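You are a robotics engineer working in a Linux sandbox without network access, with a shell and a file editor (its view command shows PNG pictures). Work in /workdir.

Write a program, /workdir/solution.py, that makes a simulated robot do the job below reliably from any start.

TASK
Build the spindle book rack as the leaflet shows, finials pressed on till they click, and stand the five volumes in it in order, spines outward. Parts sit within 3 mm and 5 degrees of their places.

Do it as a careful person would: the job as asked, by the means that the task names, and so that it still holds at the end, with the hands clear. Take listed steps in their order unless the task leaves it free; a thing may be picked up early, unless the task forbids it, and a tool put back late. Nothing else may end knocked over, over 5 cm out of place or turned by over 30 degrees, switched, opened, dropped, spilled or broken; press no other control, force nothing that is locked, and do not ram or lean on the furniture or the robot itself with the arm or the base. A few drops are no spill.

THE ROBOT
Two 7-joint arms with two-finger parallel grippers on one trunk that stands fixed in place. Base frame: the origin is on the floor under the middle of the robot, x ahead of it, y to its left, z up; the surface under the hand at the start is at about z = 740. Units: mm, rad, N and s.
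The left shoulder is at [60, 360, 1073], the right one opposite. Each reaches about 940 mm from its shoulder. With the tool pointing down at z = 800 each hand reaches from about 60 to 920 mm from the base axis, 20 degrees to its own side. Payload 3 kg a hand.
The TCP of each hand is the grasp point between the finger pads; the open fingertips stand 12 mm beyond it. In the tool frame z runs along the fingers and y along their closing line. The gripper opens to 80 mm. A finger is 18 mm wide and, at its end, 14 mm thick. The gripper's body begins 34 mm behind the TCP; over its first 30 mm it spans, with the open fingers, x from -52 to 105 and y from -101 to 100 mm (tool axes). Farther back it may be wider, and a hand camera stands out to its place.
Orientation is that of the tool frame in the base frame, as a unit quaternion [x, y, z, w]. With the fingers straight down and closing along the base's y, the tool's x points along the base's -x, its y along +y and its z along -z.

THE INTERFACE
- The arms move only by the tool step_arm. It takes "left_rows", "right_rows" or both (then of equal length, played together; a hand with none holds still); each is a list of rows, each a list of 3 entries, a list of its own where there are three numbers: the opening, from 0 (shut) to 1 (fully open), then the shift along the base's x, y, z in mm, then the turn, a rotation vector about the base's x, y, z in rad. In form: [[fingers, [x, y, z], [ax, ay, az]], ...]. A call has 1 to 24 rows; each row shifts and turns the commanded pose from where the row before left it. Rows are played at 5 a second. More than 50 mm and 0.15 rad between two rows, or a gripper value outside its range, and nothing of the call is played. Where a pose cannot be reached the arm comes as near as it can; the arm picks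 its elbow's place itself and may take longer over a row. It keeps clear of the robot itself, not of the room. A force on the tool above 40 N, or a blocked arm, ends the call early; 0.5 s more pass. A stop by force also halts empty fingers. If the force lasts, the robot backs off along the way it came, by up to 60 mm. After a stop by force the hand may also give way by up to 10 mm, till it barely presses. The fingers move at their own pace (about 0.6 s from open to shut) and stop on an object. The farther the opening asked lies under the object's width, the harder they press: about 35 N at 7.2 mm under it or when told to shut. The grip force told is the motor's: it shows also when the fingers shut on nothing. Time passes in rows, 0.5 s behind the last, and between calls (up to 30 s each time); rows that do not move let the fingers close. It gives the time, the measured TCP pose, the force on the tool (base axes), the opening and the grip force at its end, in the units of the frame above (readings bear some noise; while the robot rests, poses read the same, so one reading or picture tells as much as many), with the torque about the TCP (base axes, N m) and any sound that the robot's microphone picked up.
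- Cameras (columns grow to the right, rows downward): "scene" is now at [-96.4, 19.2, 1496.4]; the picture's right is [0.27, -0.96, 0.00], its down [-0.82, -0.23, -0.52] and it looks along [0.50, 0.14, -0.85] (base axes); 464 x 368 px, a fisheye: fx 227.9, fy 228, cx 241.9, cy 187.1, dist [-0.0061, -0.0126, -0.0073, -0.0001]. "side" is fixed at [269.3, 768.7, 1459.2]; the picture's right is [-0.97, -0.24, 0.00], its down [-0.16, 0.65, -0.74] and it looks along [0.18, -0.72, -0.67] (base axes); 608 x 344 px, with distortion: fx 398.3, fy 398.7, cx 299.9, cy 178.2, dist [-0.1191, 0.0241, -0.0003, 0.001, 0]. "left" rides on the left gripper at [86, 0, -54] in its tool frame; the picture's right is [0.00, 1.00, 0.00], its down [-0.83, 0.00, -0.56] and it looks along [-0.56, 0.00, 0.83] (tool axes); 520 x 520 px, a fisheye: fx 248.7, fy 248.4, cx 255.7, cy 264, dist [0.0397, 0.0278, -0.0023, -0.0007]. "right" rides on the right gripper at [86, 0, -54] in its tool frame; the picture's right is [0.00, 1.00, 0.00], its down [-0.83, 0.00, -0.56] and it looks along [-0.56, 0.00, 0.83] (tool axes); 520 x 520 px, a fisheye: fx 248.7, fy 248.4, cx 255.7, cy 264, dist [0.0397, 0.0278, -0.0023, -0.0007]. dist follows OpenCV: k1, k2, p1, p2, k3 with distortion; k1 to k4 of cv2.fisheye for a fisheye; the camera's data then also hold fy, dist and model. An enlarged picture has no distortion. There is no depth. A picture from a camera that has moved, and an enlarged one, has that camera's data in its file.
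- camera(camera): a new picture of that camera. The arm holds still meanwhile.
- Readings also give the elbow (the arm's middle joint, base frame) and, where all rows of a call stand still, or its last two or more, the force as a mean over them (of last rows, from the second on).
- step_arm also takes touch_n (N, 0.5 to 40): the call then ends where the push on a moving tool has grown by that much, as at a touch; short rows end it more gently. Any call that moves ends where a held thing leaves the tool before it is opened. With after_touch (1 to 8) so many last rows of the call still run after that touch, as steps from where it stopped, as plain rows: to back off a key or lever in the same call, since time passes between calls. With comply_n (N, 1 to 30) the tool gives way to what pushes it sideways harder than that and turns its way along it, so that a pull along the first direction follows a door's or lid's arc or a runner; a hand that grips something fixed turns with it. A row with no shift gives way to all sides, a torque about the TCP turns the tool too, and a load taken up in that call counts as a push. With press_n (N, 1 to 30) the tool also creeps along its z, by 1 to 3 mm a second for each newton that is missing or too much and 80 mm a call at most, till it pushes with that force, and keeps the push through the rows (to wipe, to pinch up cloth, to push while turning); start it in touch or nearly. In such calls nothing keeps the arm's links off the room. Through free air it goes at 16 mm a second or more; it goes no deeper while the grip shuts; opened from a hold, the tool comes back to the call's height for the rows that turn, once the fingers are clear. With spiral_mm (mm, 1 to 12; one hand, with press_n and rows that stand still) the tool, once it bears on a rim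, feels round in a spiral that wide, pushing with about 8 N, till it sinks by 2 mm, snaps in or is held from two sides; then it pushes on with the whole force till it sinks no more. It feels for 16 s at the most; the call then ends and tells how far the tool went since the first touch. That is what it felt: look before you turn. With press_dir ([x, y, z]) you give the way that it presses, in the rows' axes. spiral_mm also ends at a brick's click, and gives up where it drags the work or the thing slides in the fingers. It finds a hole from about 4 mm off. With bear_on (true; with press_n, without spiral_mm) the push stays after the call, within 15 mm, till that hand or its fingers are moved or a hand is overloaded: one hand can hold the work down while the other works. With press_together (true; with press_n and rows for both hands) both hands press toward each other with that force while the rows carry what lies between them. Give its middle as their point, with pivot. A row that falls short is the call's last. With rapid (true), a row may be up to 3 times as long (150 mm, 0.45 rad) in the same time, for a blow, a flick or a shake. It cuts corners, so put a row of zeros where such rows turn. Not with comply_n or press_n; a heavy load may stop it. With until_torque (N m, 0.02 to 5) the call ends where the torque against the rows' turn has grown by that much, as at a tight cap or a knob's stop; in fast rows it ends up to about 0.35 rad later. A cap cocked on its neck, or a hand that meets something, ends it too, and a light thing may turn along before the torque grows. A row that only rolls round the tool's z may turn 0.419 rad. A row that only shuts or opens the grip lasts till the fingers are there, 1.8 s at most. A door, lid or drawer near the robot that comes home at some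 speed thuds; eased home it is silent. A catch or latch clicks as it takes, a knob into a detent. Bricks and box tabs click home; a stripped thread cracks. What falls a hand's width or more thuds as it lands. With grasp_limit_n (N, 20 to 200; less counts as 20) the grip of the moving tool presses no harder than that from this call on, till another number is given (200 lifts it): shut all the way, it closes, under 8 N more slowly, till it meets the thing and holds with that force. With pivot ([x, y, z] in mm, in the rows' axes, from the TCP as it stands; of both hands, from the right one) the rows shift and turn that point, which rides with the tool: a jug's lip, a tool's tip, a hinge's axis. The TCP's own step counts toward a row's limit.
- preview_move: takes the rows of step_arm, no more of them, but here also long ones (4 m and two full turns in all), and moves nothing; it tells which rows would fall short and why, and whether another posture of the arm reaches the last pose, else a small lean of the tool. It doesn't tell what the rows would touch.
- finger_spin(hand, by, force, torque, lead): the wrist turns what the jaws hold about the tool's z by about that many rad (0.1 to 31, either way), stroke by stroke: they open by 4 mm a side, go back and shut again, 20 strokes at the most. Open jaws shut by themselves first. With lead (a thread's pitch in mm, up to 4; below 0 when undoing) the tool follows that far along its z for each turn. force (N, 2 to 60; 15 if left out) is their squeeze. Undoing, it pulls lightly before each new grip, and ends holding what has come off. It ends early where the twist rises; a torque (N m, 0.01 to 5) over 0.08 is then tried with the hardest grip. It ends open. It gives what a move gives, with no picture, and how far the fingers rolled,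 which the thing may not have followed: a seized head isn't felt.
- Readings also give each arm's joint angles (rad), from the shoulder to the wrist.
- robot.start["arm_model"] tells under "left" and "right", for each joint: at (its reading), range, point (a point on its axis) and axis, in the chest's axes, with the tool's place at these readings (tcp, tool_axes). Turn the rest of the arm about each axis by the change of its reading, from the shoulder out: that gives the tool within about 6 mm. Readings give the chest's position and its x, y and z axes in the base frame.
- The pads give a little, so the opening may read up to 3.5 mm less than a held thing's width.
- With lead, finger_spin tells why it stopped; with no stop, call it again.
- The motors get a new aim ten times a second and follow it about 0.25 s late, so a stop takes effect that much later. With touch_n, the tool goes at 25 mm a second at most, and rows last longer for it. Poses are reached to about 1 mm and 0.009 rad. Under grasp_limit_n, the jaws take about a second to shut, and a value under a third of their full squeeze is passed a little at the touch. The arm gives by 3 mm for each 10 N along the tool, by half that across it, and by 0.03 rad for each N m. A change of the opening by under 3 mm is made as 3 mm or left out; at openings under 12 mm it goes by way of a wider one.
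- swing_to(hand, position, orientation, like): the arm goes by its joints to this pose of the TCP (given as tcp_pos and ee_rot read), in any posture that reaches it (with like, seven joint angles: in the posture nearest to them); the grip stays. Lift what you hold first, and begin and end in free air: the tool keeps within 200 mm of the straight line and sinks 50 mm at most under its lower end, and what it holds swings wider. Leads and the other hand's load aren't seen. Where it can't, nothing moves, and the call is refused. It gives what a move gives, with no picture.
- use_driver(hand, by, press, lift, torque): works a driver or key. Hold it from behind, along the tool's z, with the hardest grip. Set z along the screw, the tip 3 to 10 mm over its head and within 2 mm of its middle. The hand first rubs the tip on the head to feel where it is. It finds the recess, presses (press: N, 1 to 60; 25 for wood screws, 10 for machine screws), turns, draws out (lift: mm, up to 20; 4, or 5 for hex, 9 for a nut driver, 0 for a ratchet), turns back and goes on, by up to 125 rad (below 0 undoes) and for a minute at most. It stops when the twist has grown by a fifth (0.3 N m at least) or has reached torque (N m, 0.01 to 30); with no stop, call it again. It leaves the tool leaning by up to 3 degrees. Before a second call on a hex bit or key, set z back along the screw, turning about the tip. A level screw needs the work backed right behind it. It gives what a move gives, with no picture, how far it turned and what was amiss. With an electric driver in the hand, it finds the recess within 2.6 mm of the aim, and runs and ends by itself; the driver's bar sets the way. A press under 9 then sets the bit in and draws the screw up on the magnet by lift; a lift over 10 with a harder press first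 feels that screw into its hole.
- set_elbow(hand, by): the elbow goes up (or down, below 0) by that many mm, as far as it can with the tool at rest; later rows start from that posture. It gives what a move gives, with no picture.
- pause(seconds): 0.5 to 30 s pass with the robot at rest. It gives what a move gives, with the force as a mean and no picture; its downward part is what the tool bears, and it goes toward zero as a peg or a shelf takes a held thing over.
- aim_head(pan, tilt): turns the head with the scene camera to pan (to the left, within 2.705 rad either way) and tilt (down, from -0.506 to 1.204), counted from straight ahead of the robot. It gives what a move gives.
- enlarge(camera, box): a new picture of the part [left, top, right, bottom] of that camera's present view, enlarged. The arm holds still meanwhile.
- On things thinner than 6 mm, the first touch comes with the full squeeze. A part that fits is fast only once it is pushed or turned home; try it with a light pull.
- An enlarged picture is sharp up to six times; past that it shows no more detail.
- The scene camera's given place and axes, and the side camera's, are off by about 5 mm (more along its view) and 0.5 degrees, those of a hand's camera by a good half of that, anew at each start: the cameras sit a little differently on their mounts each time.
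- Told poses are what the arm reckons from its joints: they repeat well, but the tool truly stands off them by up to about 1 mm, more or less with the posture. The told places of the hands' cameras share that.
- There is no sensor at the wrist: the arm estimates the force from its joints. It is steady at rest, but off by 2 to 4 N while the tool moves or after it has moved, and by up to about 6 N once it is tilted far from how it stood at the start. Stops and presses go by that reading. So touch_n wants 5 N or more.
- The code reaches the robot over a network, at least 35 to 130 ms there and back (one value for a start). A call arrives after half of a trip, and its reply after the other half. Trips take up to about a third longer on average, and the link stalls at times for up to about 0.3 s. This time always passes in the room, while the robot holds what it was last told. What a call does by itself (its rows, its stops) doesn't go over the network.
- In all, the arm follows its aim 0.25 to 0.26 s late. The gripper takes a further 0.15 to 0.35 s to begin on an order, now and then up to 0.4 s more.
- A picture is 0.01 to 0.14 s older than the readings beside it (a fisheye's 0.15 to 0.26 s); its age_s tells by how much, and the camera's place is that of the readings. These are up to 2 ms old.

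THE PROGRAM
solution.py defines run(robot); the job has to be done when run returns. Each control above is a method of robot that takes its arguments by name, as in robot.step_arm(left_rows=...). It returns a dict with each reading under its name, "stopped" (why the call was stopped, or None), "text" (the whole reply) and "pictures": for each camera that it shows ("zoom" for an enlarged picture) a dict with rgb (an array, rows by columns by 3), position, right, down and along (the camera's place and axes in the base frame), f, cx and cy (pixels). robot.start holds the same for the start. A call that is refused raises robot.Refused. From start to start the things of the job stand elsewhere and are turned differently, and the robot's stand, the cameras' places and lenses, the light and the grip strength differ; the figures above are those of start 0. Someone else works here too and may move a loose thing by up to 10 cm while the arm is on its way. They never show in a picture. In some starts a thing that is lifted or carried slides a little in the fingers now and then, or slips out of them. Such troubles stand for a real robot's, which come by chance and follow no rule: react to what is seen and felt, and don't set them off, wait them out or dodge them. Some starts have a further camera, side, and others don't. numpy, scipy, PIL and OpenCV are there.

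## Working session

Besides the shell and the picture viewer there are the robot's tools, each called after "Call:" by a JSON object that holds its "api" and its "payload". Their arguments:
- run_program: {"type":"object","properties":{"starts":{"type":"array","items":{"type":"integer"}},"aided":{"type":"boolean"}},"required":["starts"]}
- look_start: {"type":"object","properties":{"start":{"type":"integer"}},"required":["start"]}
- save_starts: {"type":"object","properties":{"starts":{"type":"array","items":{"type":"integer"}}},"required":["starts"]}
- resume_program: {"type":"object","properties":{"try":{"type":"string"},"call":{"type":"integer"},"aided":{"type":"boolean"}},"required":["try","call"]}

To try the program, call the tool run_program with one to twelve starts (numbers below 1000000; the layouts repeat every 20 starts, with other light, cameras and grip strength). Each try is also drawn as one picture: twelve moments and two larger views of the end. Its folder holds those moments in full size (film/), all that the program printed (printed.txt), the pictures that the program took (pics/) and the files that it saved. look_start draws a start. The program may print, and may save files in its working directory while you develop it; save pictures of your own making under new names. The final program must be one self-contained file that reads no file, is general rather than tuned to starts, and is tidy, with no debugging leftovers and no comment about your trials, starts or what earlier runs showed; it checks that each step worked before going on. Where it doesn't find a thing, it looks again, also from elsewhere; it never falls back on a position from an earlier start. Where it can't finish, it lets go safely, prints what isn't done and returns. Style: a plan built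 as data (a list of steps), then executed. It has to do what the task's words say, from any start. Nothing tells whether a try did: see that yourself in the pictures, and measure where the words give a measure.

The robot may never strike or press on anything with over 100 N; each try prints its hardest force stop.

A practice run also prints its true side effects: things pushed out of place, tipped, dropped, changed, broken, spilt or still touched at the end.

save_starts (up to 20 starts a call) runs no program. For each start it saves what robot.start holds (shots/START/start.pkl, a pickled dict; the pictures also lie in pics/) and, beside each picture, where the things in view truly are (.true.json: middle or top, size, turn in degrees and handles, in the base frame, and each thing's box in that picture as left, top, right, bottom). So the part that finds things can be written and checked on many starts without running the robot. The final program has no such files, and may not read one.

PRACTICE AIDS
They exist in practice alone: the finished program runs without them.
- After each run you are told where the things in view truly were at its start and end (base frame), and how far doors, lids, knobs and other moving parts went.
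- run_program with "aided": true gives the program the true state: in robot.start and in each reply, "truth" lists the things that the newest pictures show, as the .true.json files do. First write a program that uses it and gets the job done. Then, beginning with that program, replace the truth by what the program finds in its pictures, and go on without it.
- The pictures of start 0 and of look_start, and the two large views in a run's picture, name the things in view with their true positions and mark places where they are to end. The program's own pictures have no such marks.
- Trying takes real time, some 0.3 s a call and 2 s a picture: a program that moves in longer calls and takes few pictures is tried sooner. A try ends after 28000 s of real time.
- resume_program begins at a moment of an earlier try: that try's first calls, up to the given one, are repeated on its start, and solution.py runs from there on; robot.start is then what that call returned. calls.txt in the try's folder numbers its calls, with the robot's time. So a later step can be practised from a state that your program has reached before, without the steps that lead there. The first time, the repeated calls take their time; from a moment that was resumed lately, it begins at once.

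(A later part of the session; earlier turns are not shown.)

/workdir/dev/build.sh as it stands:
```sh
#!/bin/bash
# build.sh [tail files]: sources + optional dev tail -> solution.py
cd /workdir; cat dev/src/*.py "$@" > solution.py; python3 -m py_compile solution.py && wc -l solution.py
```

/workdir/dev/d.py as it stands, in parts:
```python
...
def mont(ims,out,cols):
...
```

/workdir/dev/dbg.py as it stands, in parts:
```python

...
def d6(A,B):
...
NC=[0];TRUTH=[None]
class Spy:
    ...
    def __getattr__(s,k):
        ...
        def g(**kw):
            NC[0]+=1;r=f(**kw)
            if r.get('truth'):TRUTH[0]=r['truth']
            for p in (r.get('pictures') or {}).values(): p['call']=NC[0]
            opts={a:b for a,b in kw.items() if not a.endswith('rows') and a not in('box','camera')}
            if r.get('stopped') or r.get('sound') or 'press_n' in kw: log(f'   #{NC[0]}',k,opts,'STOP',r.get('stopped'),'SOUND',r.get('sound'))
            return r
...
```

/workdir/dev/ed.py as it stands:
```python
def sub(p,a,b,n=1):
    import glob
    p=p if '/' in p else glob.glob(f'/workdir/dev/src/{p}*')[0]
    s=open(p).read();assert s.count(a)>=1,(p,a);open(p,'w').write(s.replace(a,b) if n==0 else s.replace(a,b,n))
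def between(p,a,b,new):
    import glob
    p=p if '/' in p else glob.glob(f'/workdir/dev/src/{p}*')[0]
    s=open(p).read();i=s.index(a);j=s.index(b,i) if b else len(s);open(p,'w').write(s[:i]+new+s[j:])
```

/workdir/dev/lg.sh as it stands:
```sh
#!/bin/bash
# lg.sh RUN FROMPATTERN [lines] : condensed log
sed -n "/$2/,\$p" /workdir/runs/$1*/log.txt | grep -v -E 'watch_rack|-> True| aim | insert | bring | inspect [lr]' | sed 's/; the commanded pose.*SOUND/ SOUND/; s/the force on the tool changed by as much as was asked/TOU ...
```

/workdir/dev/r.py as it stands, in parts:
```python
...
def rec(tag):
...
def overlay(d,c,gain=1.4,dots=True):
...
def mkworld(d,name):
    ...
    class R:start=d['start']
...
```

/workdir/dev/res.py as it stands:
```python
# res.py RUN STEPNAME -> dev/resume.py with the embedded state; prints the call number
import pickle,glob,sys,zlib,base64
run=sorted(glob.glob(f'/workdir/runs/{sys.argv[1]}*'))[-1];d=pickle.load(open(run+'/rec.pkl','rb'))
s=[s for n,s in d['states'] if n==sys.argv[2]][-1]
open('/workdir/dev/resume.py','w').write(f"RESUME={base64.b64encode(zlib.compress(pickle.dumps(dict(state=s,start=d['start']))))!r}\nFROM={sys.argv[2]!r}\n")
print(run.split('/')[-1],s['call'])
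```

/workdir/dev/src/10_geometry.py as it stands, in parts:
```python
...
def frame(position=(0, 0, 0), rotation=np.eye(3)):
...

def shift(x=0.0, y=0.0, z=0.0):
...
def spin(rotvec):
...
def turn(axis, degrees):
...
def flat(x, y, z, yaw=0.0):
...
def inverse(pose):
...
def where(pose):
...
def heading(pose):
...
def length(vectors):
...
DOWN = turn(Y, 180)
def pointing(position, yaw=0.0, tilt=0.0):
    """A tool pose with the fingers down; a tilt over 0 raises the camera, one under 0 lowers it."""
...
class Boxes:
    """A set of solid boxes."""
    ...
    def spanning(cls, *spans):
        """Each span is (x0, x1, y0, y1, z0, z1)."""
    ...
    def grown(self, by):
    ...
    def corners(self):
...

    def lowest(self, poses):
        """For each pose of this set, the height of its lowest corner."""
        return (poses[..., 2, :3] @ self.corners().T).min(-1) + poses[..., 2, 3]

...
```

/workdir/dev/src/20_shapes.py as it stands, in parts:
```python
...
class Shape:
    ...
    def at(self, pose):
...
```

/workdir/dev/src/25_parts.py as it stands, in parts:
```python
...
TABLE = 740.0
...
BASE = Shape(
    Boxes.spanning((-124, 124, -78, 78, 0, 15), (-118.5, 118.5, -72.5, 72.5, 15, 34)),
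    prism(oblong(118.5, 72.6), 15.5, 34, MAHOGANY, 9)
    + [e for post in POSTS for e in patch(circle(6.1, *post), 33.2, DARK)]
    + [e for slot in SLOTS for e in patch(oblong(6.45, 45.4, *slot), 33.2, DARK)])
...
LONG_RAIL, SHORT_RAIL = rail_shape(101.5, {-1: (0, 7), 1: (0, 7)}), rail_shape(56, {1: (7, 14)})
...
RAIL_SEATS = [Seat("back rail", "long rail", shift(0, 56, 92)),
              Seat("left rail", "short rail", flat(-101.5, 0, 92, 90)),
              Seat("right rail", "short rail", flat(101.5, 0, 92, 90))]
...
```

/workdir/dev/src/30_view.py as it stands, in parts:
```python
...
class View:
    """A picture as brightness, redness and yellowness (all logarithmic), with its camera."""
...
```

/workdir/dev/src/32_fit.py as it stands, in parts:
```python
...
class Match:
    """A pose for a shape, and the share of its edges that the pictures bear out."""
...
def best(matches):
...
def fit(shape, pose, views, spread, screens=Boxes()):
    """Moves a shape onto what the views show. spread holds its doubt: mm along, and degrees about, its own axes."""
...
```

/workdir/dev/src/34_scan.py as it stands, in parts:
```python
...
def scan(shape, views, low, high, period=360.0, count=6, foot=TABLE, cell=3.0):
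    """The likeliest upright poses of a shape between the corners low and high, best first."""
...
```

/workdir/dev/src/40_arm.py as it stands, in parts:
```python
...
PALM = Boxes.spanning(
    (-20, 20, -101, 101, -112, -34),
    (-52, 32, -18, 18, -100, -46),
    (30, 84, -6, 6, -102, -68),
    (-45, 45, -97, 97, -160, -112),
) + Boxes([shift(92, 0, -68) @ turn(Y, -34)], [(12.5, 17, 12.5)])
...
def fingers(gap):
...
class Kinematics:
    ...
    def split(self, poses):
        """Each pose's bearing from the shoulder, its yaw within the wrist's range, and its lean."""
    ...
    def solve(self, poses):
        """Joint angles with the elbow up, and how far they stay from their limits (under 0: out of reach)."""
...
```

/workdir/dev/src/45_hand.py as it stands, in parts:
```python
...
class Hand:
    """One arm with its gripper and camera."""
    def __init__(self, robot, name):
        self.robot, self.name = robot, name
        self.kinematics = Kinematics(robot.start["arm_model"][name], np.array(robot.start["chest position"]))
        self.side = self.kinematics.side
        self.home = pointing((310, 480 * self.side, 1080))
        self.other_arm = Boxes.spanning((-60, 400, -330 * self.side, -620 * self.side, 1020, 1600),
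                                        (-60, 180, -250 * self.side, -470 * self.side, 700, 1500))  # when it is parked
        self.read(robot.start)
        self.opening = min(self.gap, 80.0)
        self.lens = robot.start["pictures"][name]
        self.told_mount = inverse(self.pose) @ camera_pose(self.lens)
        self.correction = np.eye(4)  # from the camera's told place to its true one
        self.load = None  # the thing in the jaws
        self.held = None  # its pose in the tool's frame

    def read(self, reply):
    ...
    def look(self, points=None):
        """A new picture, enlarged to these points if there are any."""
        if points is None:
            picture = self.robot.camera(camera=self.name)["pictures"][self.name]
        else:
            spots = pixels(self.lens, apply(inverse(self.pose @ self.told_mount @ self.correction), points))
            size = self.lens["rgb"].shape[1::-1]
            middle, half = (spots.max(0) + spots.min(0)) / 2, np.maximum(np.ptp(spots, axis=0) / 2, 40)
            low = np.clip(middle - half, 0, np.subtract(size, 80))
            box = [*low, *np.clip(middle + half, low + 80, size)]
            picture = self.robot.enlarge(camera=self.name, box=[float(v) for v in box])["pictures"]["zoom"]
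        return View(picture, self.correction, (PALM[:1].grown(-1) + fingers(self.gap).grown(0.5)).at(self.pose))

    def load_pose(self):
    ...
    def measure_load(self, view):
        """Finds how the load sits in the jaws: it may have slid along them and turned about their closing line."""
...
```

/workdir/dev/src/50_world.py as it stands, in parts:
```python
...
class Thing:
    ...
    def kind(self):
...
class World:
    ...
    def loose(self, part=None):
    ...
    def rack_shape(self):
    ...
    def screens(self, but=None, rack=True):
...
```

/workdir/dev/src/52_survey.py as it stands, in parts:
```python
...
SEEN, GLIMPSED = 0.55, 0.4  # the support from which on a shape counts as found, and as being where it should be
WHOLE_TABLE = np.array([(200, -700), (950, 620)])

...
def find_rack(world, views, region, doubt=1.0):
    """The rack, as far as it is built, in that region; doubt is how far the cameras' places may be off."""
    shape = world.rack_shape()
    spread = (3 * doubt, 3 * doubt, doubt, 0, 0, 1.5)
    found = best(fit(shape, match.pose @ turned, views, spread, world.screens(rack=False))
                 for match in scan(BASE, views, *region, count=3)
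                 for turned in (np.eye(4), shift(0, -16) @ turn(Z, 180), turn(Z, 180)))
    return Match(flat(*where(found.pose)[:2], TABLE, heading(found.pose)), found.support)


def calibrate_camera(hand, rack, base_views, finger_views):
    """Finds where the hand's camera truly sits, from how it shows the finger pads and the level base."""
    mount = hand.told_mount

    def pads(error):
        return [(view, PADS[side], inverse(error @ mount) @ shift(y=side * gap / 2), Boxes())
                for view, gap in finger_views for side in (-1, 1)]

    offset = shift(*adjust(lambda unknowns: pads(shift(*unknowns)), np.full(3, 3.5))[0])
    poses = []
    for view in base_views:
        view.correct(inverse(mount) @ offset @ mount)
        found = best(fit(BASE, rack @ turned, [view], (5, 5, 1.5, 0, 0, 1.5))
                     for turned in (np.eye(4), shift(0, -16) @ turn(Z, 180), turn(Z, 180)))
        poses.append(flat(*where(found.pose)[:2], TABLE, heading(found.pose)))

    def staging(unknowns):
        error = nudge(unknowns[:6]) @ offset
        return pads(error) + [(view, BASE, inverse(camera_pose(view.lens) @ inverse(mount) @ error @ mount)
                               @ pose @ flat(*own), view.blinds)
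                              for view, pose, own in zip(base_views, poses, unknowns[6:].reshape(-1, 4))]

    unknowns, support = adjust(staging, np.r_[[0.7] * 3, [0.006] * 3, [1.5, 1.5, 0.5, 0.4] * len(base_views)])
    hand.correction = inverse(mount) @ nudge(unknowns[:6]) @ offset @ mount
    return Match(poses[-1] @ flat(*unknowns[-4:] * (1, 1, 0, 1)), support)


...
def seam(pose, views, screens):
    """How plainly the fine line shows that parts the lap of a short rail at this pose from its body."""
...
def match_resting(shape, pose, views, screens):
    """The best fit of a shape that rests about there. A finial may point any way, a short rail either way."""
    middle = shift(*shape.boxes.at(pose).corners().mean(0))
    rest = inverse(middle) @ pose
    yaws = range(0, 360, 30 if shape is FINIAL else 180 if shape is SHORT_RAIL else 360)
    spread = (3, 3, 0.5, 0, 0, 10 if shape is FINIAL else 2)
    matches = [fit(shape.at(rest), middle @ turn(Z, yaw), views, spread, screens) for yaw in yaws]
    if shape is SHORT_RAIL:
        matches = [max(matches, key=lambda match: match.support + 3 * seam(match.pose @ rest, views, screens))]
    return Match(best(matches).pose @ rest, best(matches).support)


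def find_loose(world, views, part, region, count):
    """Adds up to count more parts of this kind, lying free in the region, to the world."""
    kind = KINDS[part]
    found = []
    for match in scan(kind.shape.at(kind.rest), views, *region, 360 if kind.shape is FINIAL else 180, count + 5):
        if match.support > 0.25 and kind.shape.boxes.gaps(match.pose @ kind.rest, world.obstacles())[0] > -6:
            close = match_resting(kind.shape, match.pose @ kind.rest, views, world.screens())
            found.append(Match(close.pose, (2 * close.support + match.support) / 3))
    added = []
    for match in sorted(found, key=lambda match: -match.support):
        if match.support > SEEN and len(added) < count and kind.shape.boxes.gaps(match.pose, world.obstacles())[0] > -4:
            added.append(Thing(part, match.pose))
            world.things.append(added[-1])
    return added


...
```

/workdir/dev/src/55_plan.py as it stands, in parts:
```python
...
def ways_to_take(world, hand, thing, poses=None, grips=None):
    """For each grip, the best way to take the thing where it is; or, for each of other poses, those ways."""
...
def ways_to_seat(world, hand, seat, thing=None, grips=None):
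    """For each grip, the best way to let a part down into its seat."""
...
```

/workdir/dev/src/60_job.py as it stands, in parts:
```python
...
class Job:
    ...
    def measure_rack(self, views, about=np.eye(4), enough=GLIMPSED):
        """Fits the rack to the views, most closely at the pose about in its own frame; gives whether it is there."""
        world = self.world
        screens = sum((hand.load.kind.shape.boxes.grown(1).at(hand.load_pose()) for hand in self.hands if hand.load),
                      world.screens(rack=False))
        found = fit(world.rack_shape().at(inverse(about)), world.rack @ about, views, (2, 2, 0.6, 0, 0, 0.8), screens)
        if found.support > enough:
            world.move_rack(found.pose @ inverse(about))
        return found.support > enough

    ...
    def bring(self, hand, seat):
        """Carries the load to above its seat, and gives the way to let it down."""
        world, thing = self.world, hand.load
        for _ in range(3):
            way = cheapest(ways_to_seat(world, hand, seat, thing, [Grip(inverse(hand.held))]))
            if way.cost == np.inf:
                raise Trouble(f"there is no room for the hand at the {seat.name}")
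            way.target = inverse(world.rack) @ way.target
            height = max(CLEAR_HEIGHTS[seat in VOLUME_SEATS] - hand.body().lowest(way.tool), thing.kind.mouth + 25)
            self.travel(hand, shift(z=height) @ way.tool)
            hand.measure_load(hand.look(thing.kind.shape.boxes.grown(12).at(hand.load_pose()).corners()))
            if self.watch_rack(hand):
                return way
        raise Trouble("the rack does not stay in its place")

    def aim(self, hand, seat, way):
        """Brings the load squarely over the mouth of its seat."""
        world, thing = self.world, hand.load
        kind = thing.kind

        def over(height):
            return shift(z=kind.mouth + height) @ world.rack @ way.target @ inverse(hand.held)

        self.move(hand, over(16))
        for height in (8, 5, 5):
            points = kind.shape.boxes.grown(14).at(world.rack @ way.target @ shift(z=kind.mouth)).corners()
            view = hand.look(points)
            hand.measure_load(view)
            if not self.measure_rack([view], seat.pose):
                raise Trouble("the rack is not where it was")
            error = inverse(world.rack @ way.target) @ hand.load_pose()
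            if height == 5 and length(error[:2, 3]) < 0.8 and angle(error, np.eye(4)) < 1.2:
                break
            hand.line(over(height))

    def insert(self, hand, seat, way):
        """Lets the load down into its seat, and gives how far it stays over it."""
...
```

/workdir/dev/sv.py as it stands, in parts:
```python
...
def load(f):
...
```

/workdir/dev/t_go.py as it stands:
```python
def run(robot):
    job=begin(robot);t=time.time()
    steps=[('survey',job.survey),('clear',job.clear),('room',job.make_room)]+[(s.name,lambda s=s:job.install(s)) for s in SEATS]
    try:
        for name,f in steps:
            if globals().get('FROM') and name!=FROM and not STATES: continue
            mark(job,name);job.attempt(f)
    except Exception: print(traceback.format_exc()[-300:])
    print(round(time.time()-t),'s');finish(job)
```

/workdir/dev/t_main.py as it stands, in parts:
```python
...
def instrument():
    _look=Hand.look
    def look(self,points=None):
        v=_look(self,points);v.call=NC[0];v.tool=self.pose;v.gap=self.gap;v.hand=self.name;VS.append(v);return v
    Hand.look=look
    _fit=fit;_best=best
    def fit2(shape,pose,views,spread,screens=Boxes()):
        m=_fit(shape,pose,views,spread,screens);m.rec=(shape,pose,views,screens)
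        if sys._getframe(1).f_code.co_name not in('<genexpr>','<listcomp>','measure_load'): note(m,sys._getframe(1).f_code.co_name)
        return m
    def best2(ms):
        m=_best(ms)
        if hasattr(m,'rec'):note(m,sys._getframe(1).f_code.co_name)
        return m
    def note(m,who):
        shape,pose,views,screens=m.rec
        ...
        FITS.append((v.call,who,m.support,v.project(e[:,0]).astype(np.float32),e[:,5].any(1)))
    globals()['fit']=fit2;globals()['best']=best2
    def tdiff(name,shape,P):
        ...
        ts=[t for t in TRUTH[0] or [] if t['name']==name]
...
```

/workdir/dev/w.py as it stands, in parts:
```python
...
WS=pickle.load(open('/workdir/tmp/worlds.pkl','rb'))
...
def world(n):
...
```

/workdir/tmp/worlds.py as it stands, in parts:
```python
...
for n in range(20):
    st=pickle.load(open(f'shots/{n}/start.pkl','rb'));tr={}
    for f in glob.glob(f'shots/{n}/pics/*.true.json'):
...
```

```bash
cd /workdir && python3 - <<'EOF'
import sys;sys.path.insert(0,'dev')
from ed import *
sub('45','''        """A new picture, enlarged to these points if there are any."""''','''        """A new view, enlarged to these points if there are any. It also shows how the load sits."""''')
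sub('45',"""        return View(picture, self.correction, (PALM[:1].grown(-1) + fingers(self.gap).grown(0.5)).at(self.pose))
""","""        view = View(picture, self.correction, (PALM[:1].grown(-1) + fingers(self.gap).grown(0.5)).at(self.pose))
        if self.load:
            self.measure_load(view)
            view.blinds += self.load.kind.shape.boxes.grown(1).at(self.load.pose)
        return view
""")
sub('60',"""        screens = sum((hand.load.kind.shape.boxes.grown(1).at(hand.load_pose()) for hand in self.hands if hand.load),
                      world.screens(rack=False))
        found = fit(world.rack_shape().at(inverse(about)), world.rack @ about, views, (2, 2, 0.6, 0, 0, 0.8), screens)
""","""        found = fit(world.rack_shape().at(inverse(about)), world.rack @ about, views, (2, 2, 0.6, 0, 0, 0.8),
                    world.screens(rack=False))
""")
sub('60',"            hand.measure_load(hand.look(thing.kind.shape.boxes.grown(12).at(hand.load_pose()).corners()))\n","")
sub('60',"            hand.measure_load(view)\n","")
between('52',"    found = best(fit(shape, match.pose @ turned","    return Match(flat(*where(found.pose)[:2], TABLE, heading(found.pose)), found.support)","""    poses = [match.pose @ turned for match in scan(shape, views, *region, count=3) for turned in HALF_TURNS]
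    poses += [] if world.rack is None else [world.rack]
    found = best(fit(shape, pose, views, spread, world.screens(rack=False)) for pose in poses)
""")
sub('52',"""        found = best(fit(BASE, rack @ turned, [view], (5, 5, 1.5, 0, 0, 1.5))
                     for turned in (np.eye(4), shift(0, -16) @ turn(Z, 180), turn(Z, 180)))
""","""        found = best(fit(BASE, rack @ turned, [view], (5, 5, 1.5, 0, 0, 1.5)) for turned in HALF_TURNS)
""")
sub('52',"WHOLE_TABLE = ","HALF_TURNS = (np.eye(4), shift(0, -16) @ turn(Z, 180), turn(Z, 180))  # the base looks much alike after these\nWHOLE_TABLE = ")
sub('dev/t_main.py',"        v=_look(self,points);v.call=NC[0];v.tool=self.pose;v.gap=self.gap;v.hand=self.name;VS.append(v);return v","        v=_look(self,points);v.tool=self.pose;v.gap=self.gap;v.hand=self.name;VS.append(v);return v")
sub('dev/t_main.py',"    Hand.look=look\n","    Hand.look=look\n    _vi=View.__init__\n    def vi(self,*a):_vi(self,*a);self.call=NC[0]\n    View.__init__=vi\n")
sub('dev/dbg.py',"r.get('stopped') or r.get('sound')","r.get('stopped') or r.get('sound') or 'click' in r['text']")
sub('dev/dbg.py',"'SOUND',r.get('sound'))","'SOUND',r.get('sound'),[k for k in r if not k.startswith(('left','right')) and k not in('text','pictures','stopped','time_s','truth')] if 'click' in r['text'] else '')")
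EOF
python3 dev/res.py 022 'left rail' && dev/build.sh dev/dbg.py dev/t_main.py dev/resume.py dev/t_go.py
```

```text
022_start44 265
1771 solution.py
```

Call:
{"api": "resume_program", "payload": {"try": "022_start44", "call": 265, "aided": true}}

```text
start 44: the program ran to its end; ended at 464 s after 19 calls; force stops 0; side effects: none; picture: runs/024_start44/film.png
truly, at the start (base frame, mm): rack base middle [531.0, 10.0, 757.0], turned -86.0 degrees; spindle middle [597.0, -169.0, 796.0], turned -6.0 degrees; spindle middle [592.0, -219.0, 796.0], turned -6.0 degrees; spindle middle [587.0, -268.0, 796.0], turned -6.0 degrees; spindle middle [582.0, -318.0, 796.0], turned -6.0 degrees; long rail middle [408.0, 46.0, 747.0], turned -85.0 degrees; short rail middle [321.0, 140.0, 747.0], turned 169.0 degrees; short rail middle [302.0, -346.0, 747.0], turned -7.0 degrees; divider middle [459.0, -204.0, 784.0], turned -90.0 degrees; divider middle [459.0, -252.0, 784.0], turned -90.0 degrees; divider middle [459.0, -300.0, 784.0], turned -90.0 degrees; divider middle [459.0, -348.0, 784.0], turned -90.0 degrees; red volume middle [557.0, 336.0, 817.0], turned -89.0 degrees; blue volume middle [424.0, 234.0, 817.0], turned -89.0 degrees; yellow volume middle [559.0, 270.0, 817.0], turned -89.0 degrees; green volume middle [561.0, 204.0, 817.0], turned -89.0 degrees
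truly, at the end (base frame, mm): rack base middle [508.0, 9.0, 757.0], turned -86.0 degrees; spindle middle [458.0, -97.0, 808.0], turned 19.0 degrees; spindle middle [445.0, 106.0, 808.0], turned 34.0 degrees; spindle middle [570.0, -89.0, 808.0], turned 18.0 degrees; spindle middle [556.0, 114.0, 808.0], turned 34.0 degrees; long rail middle [564.0, 13.0, 839.0], turned -86.0 degrees; short rail middle [501.0, 110.0, 840.0], turned 94.0 degrees; short rail middle [302.0, -346.0, 747.0], turned -7.0 degrees; divider middle [495.0, 68.0, 796.0], turned -86.0 degrees; divider middle [498.0, 28.0, 796.0], turned -86.0 degrees; divider middle [501.0, -11.0, 796.0], turned -86.0 degrees; divider middle [503.0, -51.0, 796.0], turned -86.0 degrees; red volume middle [557.0, 336.0, 817.0], turned -89.0 degrees; blue volume middle [424.0, 234.0, 817.0], turned -89.0 degrees; yellow volume middle [559.0, 270.0, 817.0], turned -89.0 degrees; green volume middle [561.0, 204.0, 817.0], turned -89.0 degrees
for hand in self.hands if hand.load), None) or self.fetch(seat)
                                                                     ~~~~~~~~~~^^^^^^
  File "solution.py", line 1547, in fetch
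    raise Trouble(f"the {thing.part} cannot be got at")
<run_path>.Trouble: the short rail cannot be got at

22 s
```

```bash
cd /workdir && dev/lg.sh 024 'install' 30 170; python3 dev/r.py 024_start44 269 map
```

```text
#265 install left rail
 #265 grasp short rail(319.9,139.7,739.2|79.2) Way[right c4.2 [316.0, 120.0, 754.0] yaw79 lean[0.0, 0.0] rel0.0]
  resting @269 s0.84 d[1.8, 1.0, 0.4] r[0.0, 0.0, -0.1]
  resting @269 s0.42 d[-1.2, 1.7, 0.2] r[0.0, 0.0, -0.1]
  resting @269 s0.84 d[1.8, 1.0, 0.4] r[0.0, 0.0, -0.1]
  resting @269 s0.84 d[1.8, 1.0, 0.4] r[0.0, 0.0, -0.1]
  -> None gap17.2 
   load @275 s0.78 d[0.9, -0.1, -1.2] r[-0.0, -0.7, -0.1] T[-1.2, -0.1, 1.5] y0 t0
   re_rack @275 s0.63 d[0.5, -2.5, -0.2] r[0.0, 0.0, -0.4] T[2.1, 0.9, 0.3] y1 t0
  -> Way[right c2.0 [482.0, 109.0, 847.0] yaw4 lean[-0.0, -0.0] rel1]  
  load @277 s0.78 d[-0.2, 0.0, 0.1] r[-0.0, 0.2, -0.1] T[-0.9, -0.0, 1.3] y0 t1
  re_rack @277 s0.59 d[0.9, 0.3, 0.0] r[0.0, 0.0, 0.4] T[0.5, 0.5, 0.2] y0 t0
  load @279 s0.79 d[0.1, 0.1, 0.0] r[0.0, 0.1, 0.1] T[-0.6, 0.2, 1.1] y0 t0
  re_rack @279 s0.58 d[-0.4, 0.2, -0.1] r[0.0, 0.0, 0.4] T[0.3, 0.2, 0.4] y-0 t0
  -> 4.40 F[-3.7, -2.5, 8.8] gap17.2 
  re_rack @284 s0.58 d[-0.6, 0.1, 0.2] r[0.0, 0.0, -0.2] T[1.3, 0.2, 0.1] y0 t0
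  inspect @284 s0.53 d[0.3, 0.3, 1.2] r[-0.2, 0.3, 0.4] T[1.2, -0.1, 1.1] y0 t7
#284 install right rail
 #284 detour short rail(301.2,-346.5,739.6|83.0) right rail
  -> (NOWAY,NOWAY)  
 !! the short rail cannot be got at
#284 recover
#284 install right rail
 #284 detour short rail(301.2,-346.5,739.6|83.0) right rail
  -> (NOWAY,NOWAY)  
 !! the short rail cannot be got at
#284 recover
#284 install right rail
 #284 detour short rail(301.2,-346.5,739.6|83.0) right rail
  -> (NOWAY,NOWAY)  
```

View /workdir/tmp/o.png

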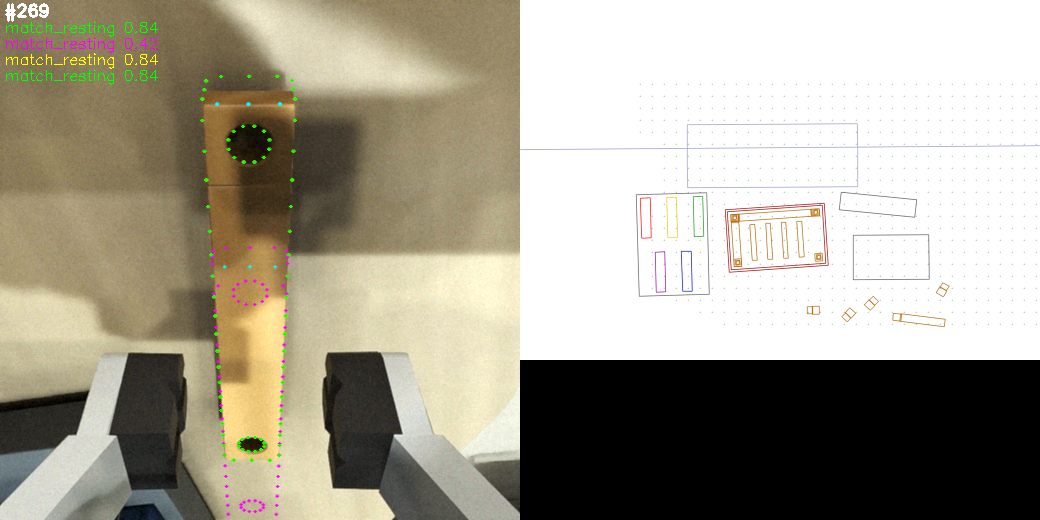

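```bash
cd /workdir && python3 - <<'EOF'
import sys;sys.path.insert(0,'dev')
from ed import *
sub('52',"    middle = shift(*shape.boxes.at(pose).corners().mean(0))\n","    middle = shift(*shape.boxes.at(pose).middle())\n")
sub('10',"    def lowest(self, poses):","    def middle(self):\n        return (self.corners().min(0) + self.corners().max(0)) / 2\n\n    def lowest(self, poses):")
EOF
cat > tmp/t8.py <<'EOF'
import sys;sys.path.insert(0,'/workdir/dev')
from r import *
from w import WS
d=rec('024');W,(R,L)=mkworld(d,'right rail');K=R.kinematics
print(K.low.round(2),K.high.round(2))
for x in (240,270,300,330,360):
    print(x,[ (K.solve(pointing((x,-346,z),83))[1][0].round(2)) for z in (754,800,850,900,950,1000)],K.solve(pointing((x,-346,850),83))[0].round(2))
t=W.loose('short rail')[0]
print([round(w.cost,1) for w in ways_to_take(W,R,t)]);print([round(w.cost,1) for w in ways_to_seat(W,R,RAIL_SEATS[2],t)])
for n in range(20): print(n,[(q['name'][:1],round(q['centre'][0]),round(q['centre'][1])) for q in WS[n]['truth'] if 'rail' in q['name']],[tuple(where(P)[:2].round().astype(int).tolist()) for P in WS[n]['fin']])
EOF
python3 tmp/t8.py
```

```text
[-2.86 -1.73 -2.86  0.1  -2.86 -0.58 -3.65] [2.86 1.73 2.86 3.04 2.86 3.12 2.08]
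240 [np.float64(-1.0), np.float64(-1.0), np.float64(-1.0), np.float64(-1.0), np.float64(-1.0), np.float64(-1.0)] [[ 0.08 -1.73  0.    3.04 -0.    1.46 -1.37]]
270 [np.float64(-1.0), np.float64(-1.0), np.float64(-1.0), np.float64(-1.0), np.float64(-1.0), np.float64(-1.0)] [[ 0.07 -1.73 -0.    3.04 -0.    1.35 -1.38]]
300 [np.float64(-1.0), np.float64(-1.0), np.float64(-1.0), np.float64(-1.0), np.float64(-1.0), np.float64(-1.0)] [[ 0.06 -0.51  0.    3.04 -0.    0.4  -1.39]]
330 [np.float64(0.01), np.float64(-1.0), np.float64(-1.0), np.float64(-1.0), np.float64(-1.0), np.float64(0.04)] [[ 0.05 -0.3   0.    3.04 -0.    0.31 -1.4 ]]
360 [np.float64(0.08), np.float64(0.03), np.float64(0.0), np.float64(0.01), np.float64(0.05), np.float64(0.12)] [[ 0.05 -0.2   0.    3.04 -0.    0.3  -1.4 ]]
[np.float64(inf), np.float64(inf), np.float64(inf), np.float64(inf), np.float64(inf), np.float64(inf), np.float64(inf), np.float64(inf), np.float64(inf), np.float64(inf), np.float64(inf), np.float64(inf), np.float64(inf), np.float64(inf), np.float64(inf), np.float64(inf), np.float64(inf), np.float64(inf)]
[np.float64(1.7), np.float64(1.6), np.float64(1.7), np.float64(1.8), np.float64(1.8), np.float64(1.8), np.float64(1.7), np.float64(1.6), np.float64(1.7), np.float64(3.1), np.float64(3.0), np.float64(3.1), np.float64(3.2), np.float64(3.1), np.float64(5.9), np.float64(2.8), np.float64(2.7), np.float64(2.8)]
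0 [('l', 361, 132), ('s', 299, 255), ('s', 337, -110)] [(644, -218), (503, 370), (359, -8), (491, -221)]
1 [('l', 352, 43), ('s', 288, -11), ('s', 322, -290)] [(443, -368), (497, -407), (368, -143), (686, -323)]
2 [('l', 506, -25), ('s', 494, 235), ('s', 457, -10)] [(497, -242), (608, 67), (794, -305), (566, -56)]
3 [('l', 385, 73), ('s', 357, -124), ('s', 391, -313)] [(434, -119), (740, -311), (641, -308), (572, 331)]
4 [('l', 408, 46), ('s', 321, 140), ('s', 302, -346)] [(344, -230), (311, -170), (323, -80), (377, -410)]
5 [('l', 591, 9), ('s', 486, 97), ('s', 526, -152)] [(548, -275), (554, -332), (536, -374), (815, -347)]
6 [('l', 454, 96), ('s', 383, 153), ('s', 374, -89)] [(404, -191), (446, -284), (362, -170), (359, -239)]
7 [('l', 376, 34), ('s', 330, 152), ('s', 551, -326)] [(389, -131), (284, 208), (521, 331), (506, -245)]
8 [('l', 590, 50), ('s', 522, 94), ('s', 510, -310)] [(509, -137), (500, -68), (668, -431), (593, -419)]
9 [('l', 315, 135), ('s', 409, 182), ('s', 355, -95)] [(476, -269), (419, -212), (410, -149), (401, 16)]
10 [('l', 477, 43), ('s', 546, 137), ('s', 554, -26)] [(506, -278), (557, -191), (488, -119), (728, -374)]
11 [('l', 634, -32), ('s', 569, -101), ('s', 506, 39)] [(611, -386), (602, -236), (557, 67), (725, -407)]
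12 [('l', 535, 70), ('s', 462, 146), ('s', 457, -17)] [(443, -287), (452, -107), (521, -380), (665, 340)]
13 [('l', 308, 47), ('s', 435, 163), ('s', 414, 28)] [(380, -209), (401, -116), (419, -308), (584, -314)]
14 [('l', 323, 95), ('s', 401, 148), ('s', 384, -250)] [(428, 49), (374, -26), (506, -362), (563, 343)]
15 [('l', 811, 188), ('s', 523, 296), ('s', 640, -266)] [(584, -125), (578, 97), (578, -71), (518, -29)]
16 [('l', 586, -26), ('s', 531, 197), ('s', 533, -225)] [(563, -320), (548, -419), (476, 70), (719, 211)]
17 [('l', 539, 77), ('s', 433, 140), ('s', 460, -79)] [(446, -239), (449, 22), (770, -242), (677, 313)]
18 [('l', 531, -61), ('s', 435, 174), ('s', 475, -75)] [(443, -245), (443, -185), (416, -74), (593, -410)]
19 [('l', 391, 30), ('s', 342, 86), ('s', 302, -255)] [(287, 124), (284, 25), (329, -62), (587, 262)]
```

```bash
cd /workdir && python3 - <<'EOF'
import cv2,glob,numpy as np
ims=[]
for n in range(20):
    f=glob.glob(f'shots/{n}/pics/*scene.png')[0];im=cv2.resize(cv2.imread(f),(310,246),interpolation=cv2.INTER_AREA);cv2.putText(im,str(n),(3,15),0,.5,(0,255,255));ims.append(im)
cv2.imwrite('tmp/o.png',np.vstack([np.hstack(ims[i:i+5]) for i in range(0,20,5)]))
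EOF
```

```text
(no output)
```

View /workdir/tmp/o.png

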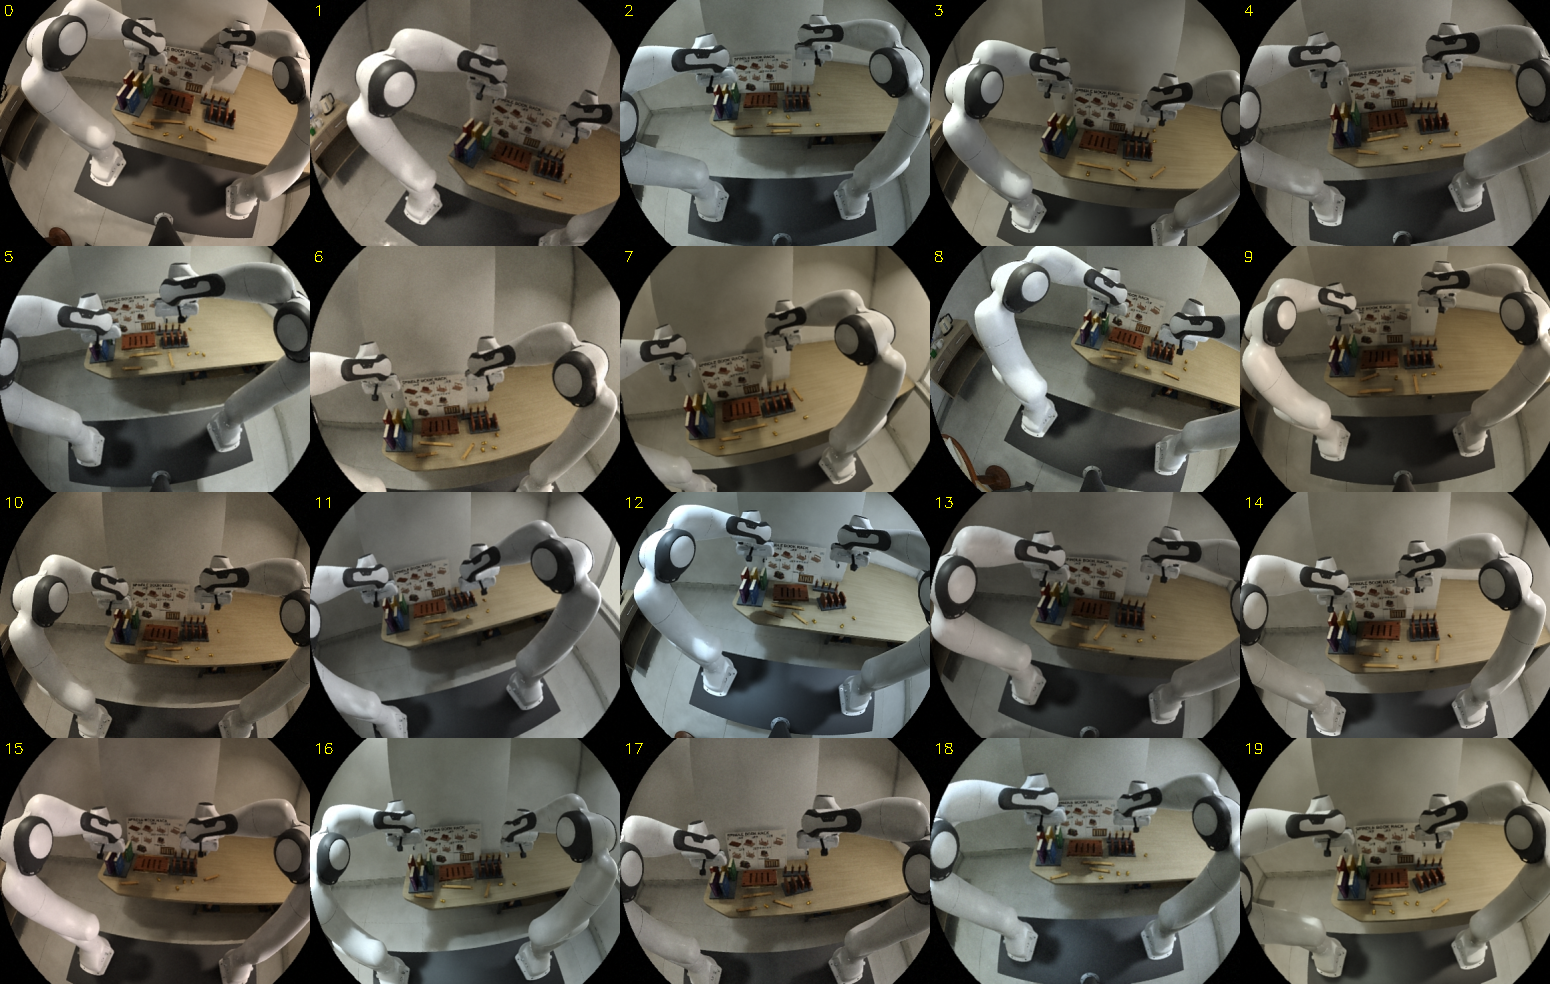

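```bash
cd /workdir && python3 - <<'EOF'
import pickle,numpy as np
for n in range(20):
    s=pickle.load(open(f'shots/{n}/start.pkl','rb'));p=s['pictures'].get('side')
    print(n,None if p is None else np.round(p['position']),end='; ')
import sys;sys.path.insert(0,'dev')
from ed import *
sub('45',"pointing((310, 480 * self.side, 1080))","pointing((160, 720 * self.side, 1020), 75 * self.side)")
between('45',"        self.other_arm =","        self.read(robot.start)","""        self.other_arm = Boxes.spanning((-100, 480, -115, 115, 1000, 1550), (-100, 100, -100, 100, 700, 1000)).at(
            flat(60, -360 * self.side, 0, -75 * self.side))  # when it is parked
""")
EOF
python3 dev/res.py 022 'left rail' && dev/build.sh dev/dbg.py dev/t_main.py dev/resume.py dev/t_go.py
```

```text
0 [ 269.  769. 1459.]; 1 [  42.  665. 1361.]; 2 [ 861. 1093. 1620.]; 3 [ 158. -754. 1862.]; 4 [ 256.  592. 1533.]; 5 [ 713.  802. 1356.]; 6 [ 852. -978. 2098.]; 7 [ 173.  769. 1358.]; 8 [ 785. -596. 1614.]; 9 [ 247. -548. 1484.]; 10 [ 784. -898. 1753.]; 11 [ 866. -608. 1569.]; 12 [ 863. -705. 1836.]; 13 [  64. -946. 1533.]; 14 [ 285.  793. 1358.]; 15 [ 878. -398. 1648.]; 16 [ 811. -566. 1628.]; 17 [ 949. -842. 2263.]; 18 [ 734.  655. 1448.]; 19 [ 244.  694. 1403.]; 022_start44 265
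1774 solution.py
```

Call:
{"api": "resume_program", "payload": {"try": "022_start44", "call": 265, "aided": true}}

```text
start 44: the program ran to its end; ended at 479 s after 32 calls; force stops 0; side effects: none; picture: runs/025_start44/film.png
truly, at the start (base frame, mm): rack base middle [531.0, 10.0, 757.0], turned -86.0 degrees; spindle middle [597.0, -169.0, 796.0], turned -6.0 degrees; spindle middle [592.0, -219.0, 796.0], turned -6.0 degrees; spindle middle [587.0, -268.0, 796.0], turned -6.0 degrees; spindle middle [582.0, -318.0, 796.0], turned -6.0 degrees; long rail middle [408.0, 46.0, 747.0], turned -85.0 degrees; short rail middle [321.0, 140.0, 747.0], turned 169.0 degrees; short rail middle [302.0, -346.0, 747.0], turned -7.0 degrees; divider middle [459.0, -204.0, 784.0], turned -90.0 degrees; divider middle [459.0, -252.0, 784.0], turned -90.0 degrees; divider middle [459.0, -300.0, 784.0], turned -90.0 degrees; divider middle [459.0, -348.0, 784.0], turned -90.0 degrees; red volume middle [557.0, 336.0, 817.0], turned -89.0 degrees; blue volume middle [424.0, 234.0, 817.0], turned -89.0 degrees; yellow volume middle [559.0, 270.0, 817.0], turned -89.0 degrees; green volume middle [561.0, 204.0, 817.0], turned -89.0 degrees
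truly, at the end (base frame, mm): rack base middle [508.0, 9.0, 757.0], turned -86.0 degrees; spindle middle [458.0, -97.0, 808.0], turned 19.0 degrees; spindle middle [445.0, 107.0, 808.0], turned 34.0 degrees; spindle middle [570.0, -89.0, 808.0], turned 18.0 degrees; spindle middle [556.0, 114.0, 808.0], turned 34.0 degrees; long rail middle [564.0, 13.0, 839.0], turned -86.0 degrees; short rail middle [501.0, 110.0, 839.0], turned -86.0 degrees; short rail middle [302.0, -346.0, 747.0], turned -7.0 degrees; divider middle [495.0, 68.0, 796.0], turned -86.0 degrees; divider middle [498.0, 28.0, 796.0], turned -86.0 degrees; divider middle [501.0, -11.0, 796.0], turned -86.0 degrees; divider middle [503.0, -51.0, 796.0], turned -86.0 degrees; red volume middle [557.0, 336.0, 817.0], turned -89.0 degrees; blue volume middle [424.0, 234.0, 817.0], turned -89.0 degrees; yellow volume middle [559.0, 270.0, 817.0], turned -89.0 degrees; green volume middle [561.0, 204.0, 817.0], turned -89.0 degrees
hand is self.hands[0]])
    ~~~~~~~~~^^^^^^^^^^^^^^^^^^^^^^^^^^^^^^^^^^^
  File "solution.py", line 1326, in park
    self.move(hand, hand.home)
    ~~~~~~~~~^^^^^^^^^^^^^^^^^
  File "solution.py", line 1318, in move
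    raise Trouble("there is no free way")
<run_path>.Trouble: there is no free way

24 s
```

```bash
cd /workdir && python3 - <<'EOF'
import sys;sys.path.insert(0,'dev')
from ed import *
between('40',"    def between(self",None,'''    def between(self, start, goal, step=25.0):
        """Poses from start (left out) to goal: straight but for a bend round the shoulder, turning as the wrist allows."""
        _, yaws, leans = self.split(np.array([start, goal]))
        points = np.linspace(where(start), where(goal), 100) - self.shoulder
        radii = length(points[:, :2])
        points[:, :2] *= np.maximum(1, min(370, radii[0], radii[-1]) / radii)[:, None]
        walked = np.cumsum(length(np.diff(points, axis=0, prepend=points[:1])) + 1e-6)
        turning = np.hypot(np.radians(yaws[1] - yaws[0]), length(leans[1] - leans[0]))
        count = int(max(walked[-1], 280 * turning) / step) + 1
        return [flat(*[np.interp(share * walked[-1], walked, values) for values in (points + self.shoulder).T],
                     yaws[0] + share * (yaws[1] - yaws[0]))
                @ frame(rotation=spin(leans[0] + share * (leans[1] - leans[0]))) @ DOWN
                for share in np.arange(1, count + 1) / count]


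''')
EOF
dev/lg.sh 025 install 24 150; python3 dev/res.py 025 'right rail' && dev/build.sh dev/dbg.py dev/t_main.py dev/resume.py dev/t_go.py
```

```text
#265 install left rail
 #265 grasp short rail(319.9,139.7,739.2|79.2) Way[right c4.2 [316.0, 120.0, 754.0] yaw79 lean[0.0, 0.0] rel0.0]
  resting @270 s0.85 d[1.2, 1.4, 0.5] r[0.0, 0.0, -0.1]
  resting @270 s0.89 d[-1.3, -1.7, 0.4] r[0.0, 0.0, -0.1]
  resting @270 s0.89 d[-1.3, -1.7, 0.4] r[0.0, 0.0, -0.1]
  resting @270 s0.89 d[-1.3, -1.7, 0.4] r[0.0, 0.0, -0.1]
  !! the short rail lies otherwise than it did
 !! the short rail lies otherwise than it did
#270 recover
#270 install left rail
 #270 grasp short rail(321.2,141.3,739.6|-100.9) Way[right c5.3 [325.0, 161.0, 754.0] yaw79 lean[-0.0, -0.0] rel0.0]
  resting @273 s0.90 d[-0.4, 0.1, -0.9] r[0.0, 0.0, -0.0]
  resting @273 s0.91 d[0.4, 0.0, -0.9] r[0.0, 0.0, 0.0]
  resting @273 s0.90 d[-0.4, 0.1, -0.9] r[0.0, 0.0, -0.0]
  resting @273 s0.90 d[-0.4, 0.1, -0.9] r[0.0, 0.0, -0.0]
  -> None gap17.2 
   load @280 s0.79 d[0.3, 0.7, -0.0] r[0.0, 0.9, 0.4] T[0.4, -1.3, 1.5] y-1 t0
   re_rack @280 s0.66 d[-1.4, -0.3, -0.5] r[0.0, 0.0, 0.1] T[0.1, -1.2, 0.5] y0 t0
  -> Way[right c3.0 [482.0, 109.0, 848.0] yaw184 lean[-0.0, -0.0] rel1]  
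  load @282 s0.80 d[-0.2, 0.0, 1.3] r[-0.0, -1.2, -0.1] T[0.6, -0.6, -0.3] y-0 t1
  re_rack @282 s0.68 d[-1.0, -0.2, -0.8] r[0.0, 0.0, 0.3] T[0.5, -0.9, 1.3] y-0 t0
  load @284 s0.80 d[0.1, 0.2, 0.3] r[0.0, -0.1, 0.0] T[0.6, -0.6, 0.1] y-0 t0
  re_rack @284 s0.66 d[-0.4, -0.2, 0.7] r[0.0, 0.0, 0.1] T[0.7, -0.7, 0.6] y-0 t0
  load @286 s0.80 d[-0.2, -0.2, 0.4] r[-0.0, -0.2, -0.1] T[1.1, -0.6, -0.3] y-0 t0
025_start44 291
1778 solution.py
```

```bash
cd /workdir && python3 - <<'EOF'
import sys;sys.path.insert(0,'dev')
from ed import *
between('52',"    matches = [fit(shape.at(rest)","def find_loose",'''    found = max((fit(shape.at(rest), middle @ turn(Z, yaw), views, spread, screens) for yaw in yaws), key=lambda match:
                match.support + (3 * seam(match.pose @ rest, views, screens) if shape is SHORT_RAIL else 0))
    return Match(found.pose @ rest, found.support)


''')
sub('dev/t_main.py',"    globals()['fit']=fit2;","""    _mr=match_resting
    def match_resting2(shape,pose,views,screens):
        m=_mr(shape,pose,views,screens);m.rec=(shape,pose,views,screens);note(m,'resting');return m
    globals()['match_resting']=match_resting2
    globals()['fit']=fit2;""")
EOF
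dev/build.sh dev/dbg.py dev/t_main.py dev/resume.py dev/t_go.py
```

```text
1781 solution.py
```

Call:
{"api": "resume_program", "payload": {"try": "025_start44", "call": 291, "aided": true}}

```text
start 44: the program ran to its end; ended at 584 s after 61 calls; force stops 0; side effects: rack finial3 is still touched; picture: runs/026_start44/film.png
truly, at the start (base frame, mm): rack base middle [531.0, 10.0, 757.0], turned -86.0 degrees; spindle middle [597.0, -169.0, 796.0], turned -6.0 degrees; spindle middle [592.0, -219.0, 796.0], turned -6.0 degrees; spindle middle [587.0, -268.0, 796.0], turned -6.0 degrees; spindle middle [582.0, -318.0, 796.0], turned -6.0 degrees; long rail middle [408.0, 46.0, 747.0], turned -85.0 degrees; short rail middle [321.0, 140.0, 747.0], turned 169.0 degrees; short rail middle [302.0, -346.0, 747.0], turned -7.0 degrees; divider middle [459.0, -204.0, 784.0], turned -90.0 degrees; divider middle [459.0, -252.0, 784.0], turned -90.0 degrees; divider middle [459.0, -300.0, 784.0], turned -90.0 degrees; divider middle [459.0, -348.0, 784.0], turned -90.0 degrees; red volume middle [557.0, 336.0, 817.0], turned -89.0 degrees; blue volume middle [424.0, 234.0, 817.0], turned -89.0 degrees; yellow volume middle [559.0, 270.0, 817.0], turned -89.0 degrees; green volume middle [561.0, 204.0, 817.0], turned -89.0 degrees
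truly, at the end (base frame, mm): rack base middle [508.0, 9.0, 757.0], turned -86.0 degrees; spindle middle [459.0, -97.0, 808.0], turned 19.0 degrees; spindle middle [445.0, 107.0, 808.0], turned 34.0 degrees; spindle middle [570.0, -89.0, 808.0], turned 18.0 degrees; spindle middle [556.0, 114.0, 808.0], turned 34.0 degrees; long rail middle [564.0, 13.0, 839.0], turned -86.0 degrees; short rail middle [501.0, 110.0, 839.0], turned -86.0 degrees; short rail middle [514.0, -93.0, 839.0], turned -86.0 degrees; divider middle [495.0, 68.0, 796.0], turned -86.0 degrees; divider middle [498.0, 28.0, 796.0], turned -86.0 degrees; divider middle [501.0, -11.0, 796.0], turned -86.0 degrees; divider middle [503.0, -51.0, 796.0], turned -86.0 degrees; red volume middle [557.0, 336.0, 817.0], turned -89.0 degrees; blue volume middle [424.0, 234.0, 817.0], turned -89.0 degrees; yellow volume middle [559.0, 270.0, 817.0], turned -89.0 degrees; green volume middle [561.0, 204.0, 817.0], turned -89.0 degrees
ine 1629, in install
    self.aim(hand, seat, way)
    ~~~~~~~~^^^^^^^^^^^^^^^^^
  File "solution.py", line 1697, in g
    try: r=f(*a,**k)
           ~^^^^^^^^
  File "solution.py", line 1586, in aim
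    raise Trouble("the rack is not where it was")
<run_path>.Trouble: the rack is not where it was

81 s
```

```bash
cd /workdir && dev/lg.sh 026 'install back left fin' 26 170; python3 - <<'EOF'
import sys;sys.path.insert(0,'dev')
from r import *
d=rec('026');cs=[v['call'] for v in d['views']];print(cs)
k=[s['call'] for n,s in d['states'] if n=='back left finial'][0]
cs=[c for c in cs if c>k][:3]
mont([overlay(d,c) for c in cs]+[overlay(d,c,dots=False) for c in cs],'tmp/o.png',3)
EOF
```

```text
#315 install back left finial
 #315 grasp finial(353.0,-238.3,748.3|135.0) Way[left c6.3 [339.0, -224.0, 756.0] yaw-45 lean[-0.0, -31.0] rel0.0]
  resting @319 s0.69 d[0.0, -2.5, 2.9] r[-2.9, 0.0, 0.1]
  -> None gap17.7 
   load @326 s0.58 d[0.4, -0.5, 1.0] r[-0.8, 2.0, -0.8]
   re_rack @326 s0.37 d[-1.4, -4.5, 0.2] r[0.0, 0.0, -0.7] T[-4.5, -1.2, 1.4] y0 t0
   nd_rack @326 s0.45 d[-1.6, -4.7, 0.2] r[0.0, 0.0, -0.6]
   load @328 s0.54 d[-2.4, -0.3, -1.9] r[-0.5, 0.6, -0.6]
   nd_rack @328 s0.60 d[3.9, -1.3, -0.8] r[0.0, 0.0, 2.3]
   -> False  
   load @330 s0.67 d[2.3, 0.6, -1.0] r[1.3, 2.3, 0.2]
   re_rack @330 s0.47 d[-1.7, 2.6, 0.1] r[0.0, 0.0, -1.0] T[2.3, -0.7, 0.0] y0 t0
   nd_rack @330 s0.49 d[-1.3, 1.5, -0.2] r[0.0, 0.0, -1.6]
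  -> Way[left c2.9 [552.0, 110.0, 867.0] yaw-115 lean[-1.0, 59.0] rel0]  
  load @332 s0.55 d[-0.7, -1.0, 1.5] r[-2.3, 0.6, -0.5]
  re_rack @332 s0.22 d[-1.0, 1.2, 0.0] r[0.0, 0.0, 0.2] T[0.9, -2.0, 0.0] y2 t0
  !! the rack is not where it was
 !! the rack is not where it was
#332 recover
#332 install back left finial
   load @334 s0.68 d[0.4, 0.8, -0.6] r[1.7, 0.2, 0.9]
   re_rack @334 s0.57 d[-0.9, 2.1, -0.0] r[0.0, 0.0, 0.8] T[-1.1, -3.0, 0.0] y1 t0
  -> Way[left c3.2 [555.0, 108.0, 867.0] yaw-117 lean[-2.0, 62.0] rel0]  
  load @336 s0.48 d[-0.3, -0.6, 0.3] r[-0.4, 0.1, -1.6]
  re_rack @336 s0.28 d[0.3, -0.1, -0.0] r[0.0, 0.0, 0.0] T[-1.1, -3.0, 0.0] y1 t0
  !! the rack is not where it was
[298, 304, 306, 308, 310, 315, 319, 326, 328, 330, 332, 334, 336, 338, 340, 342, 344, 346, 348, 350, 352]
```

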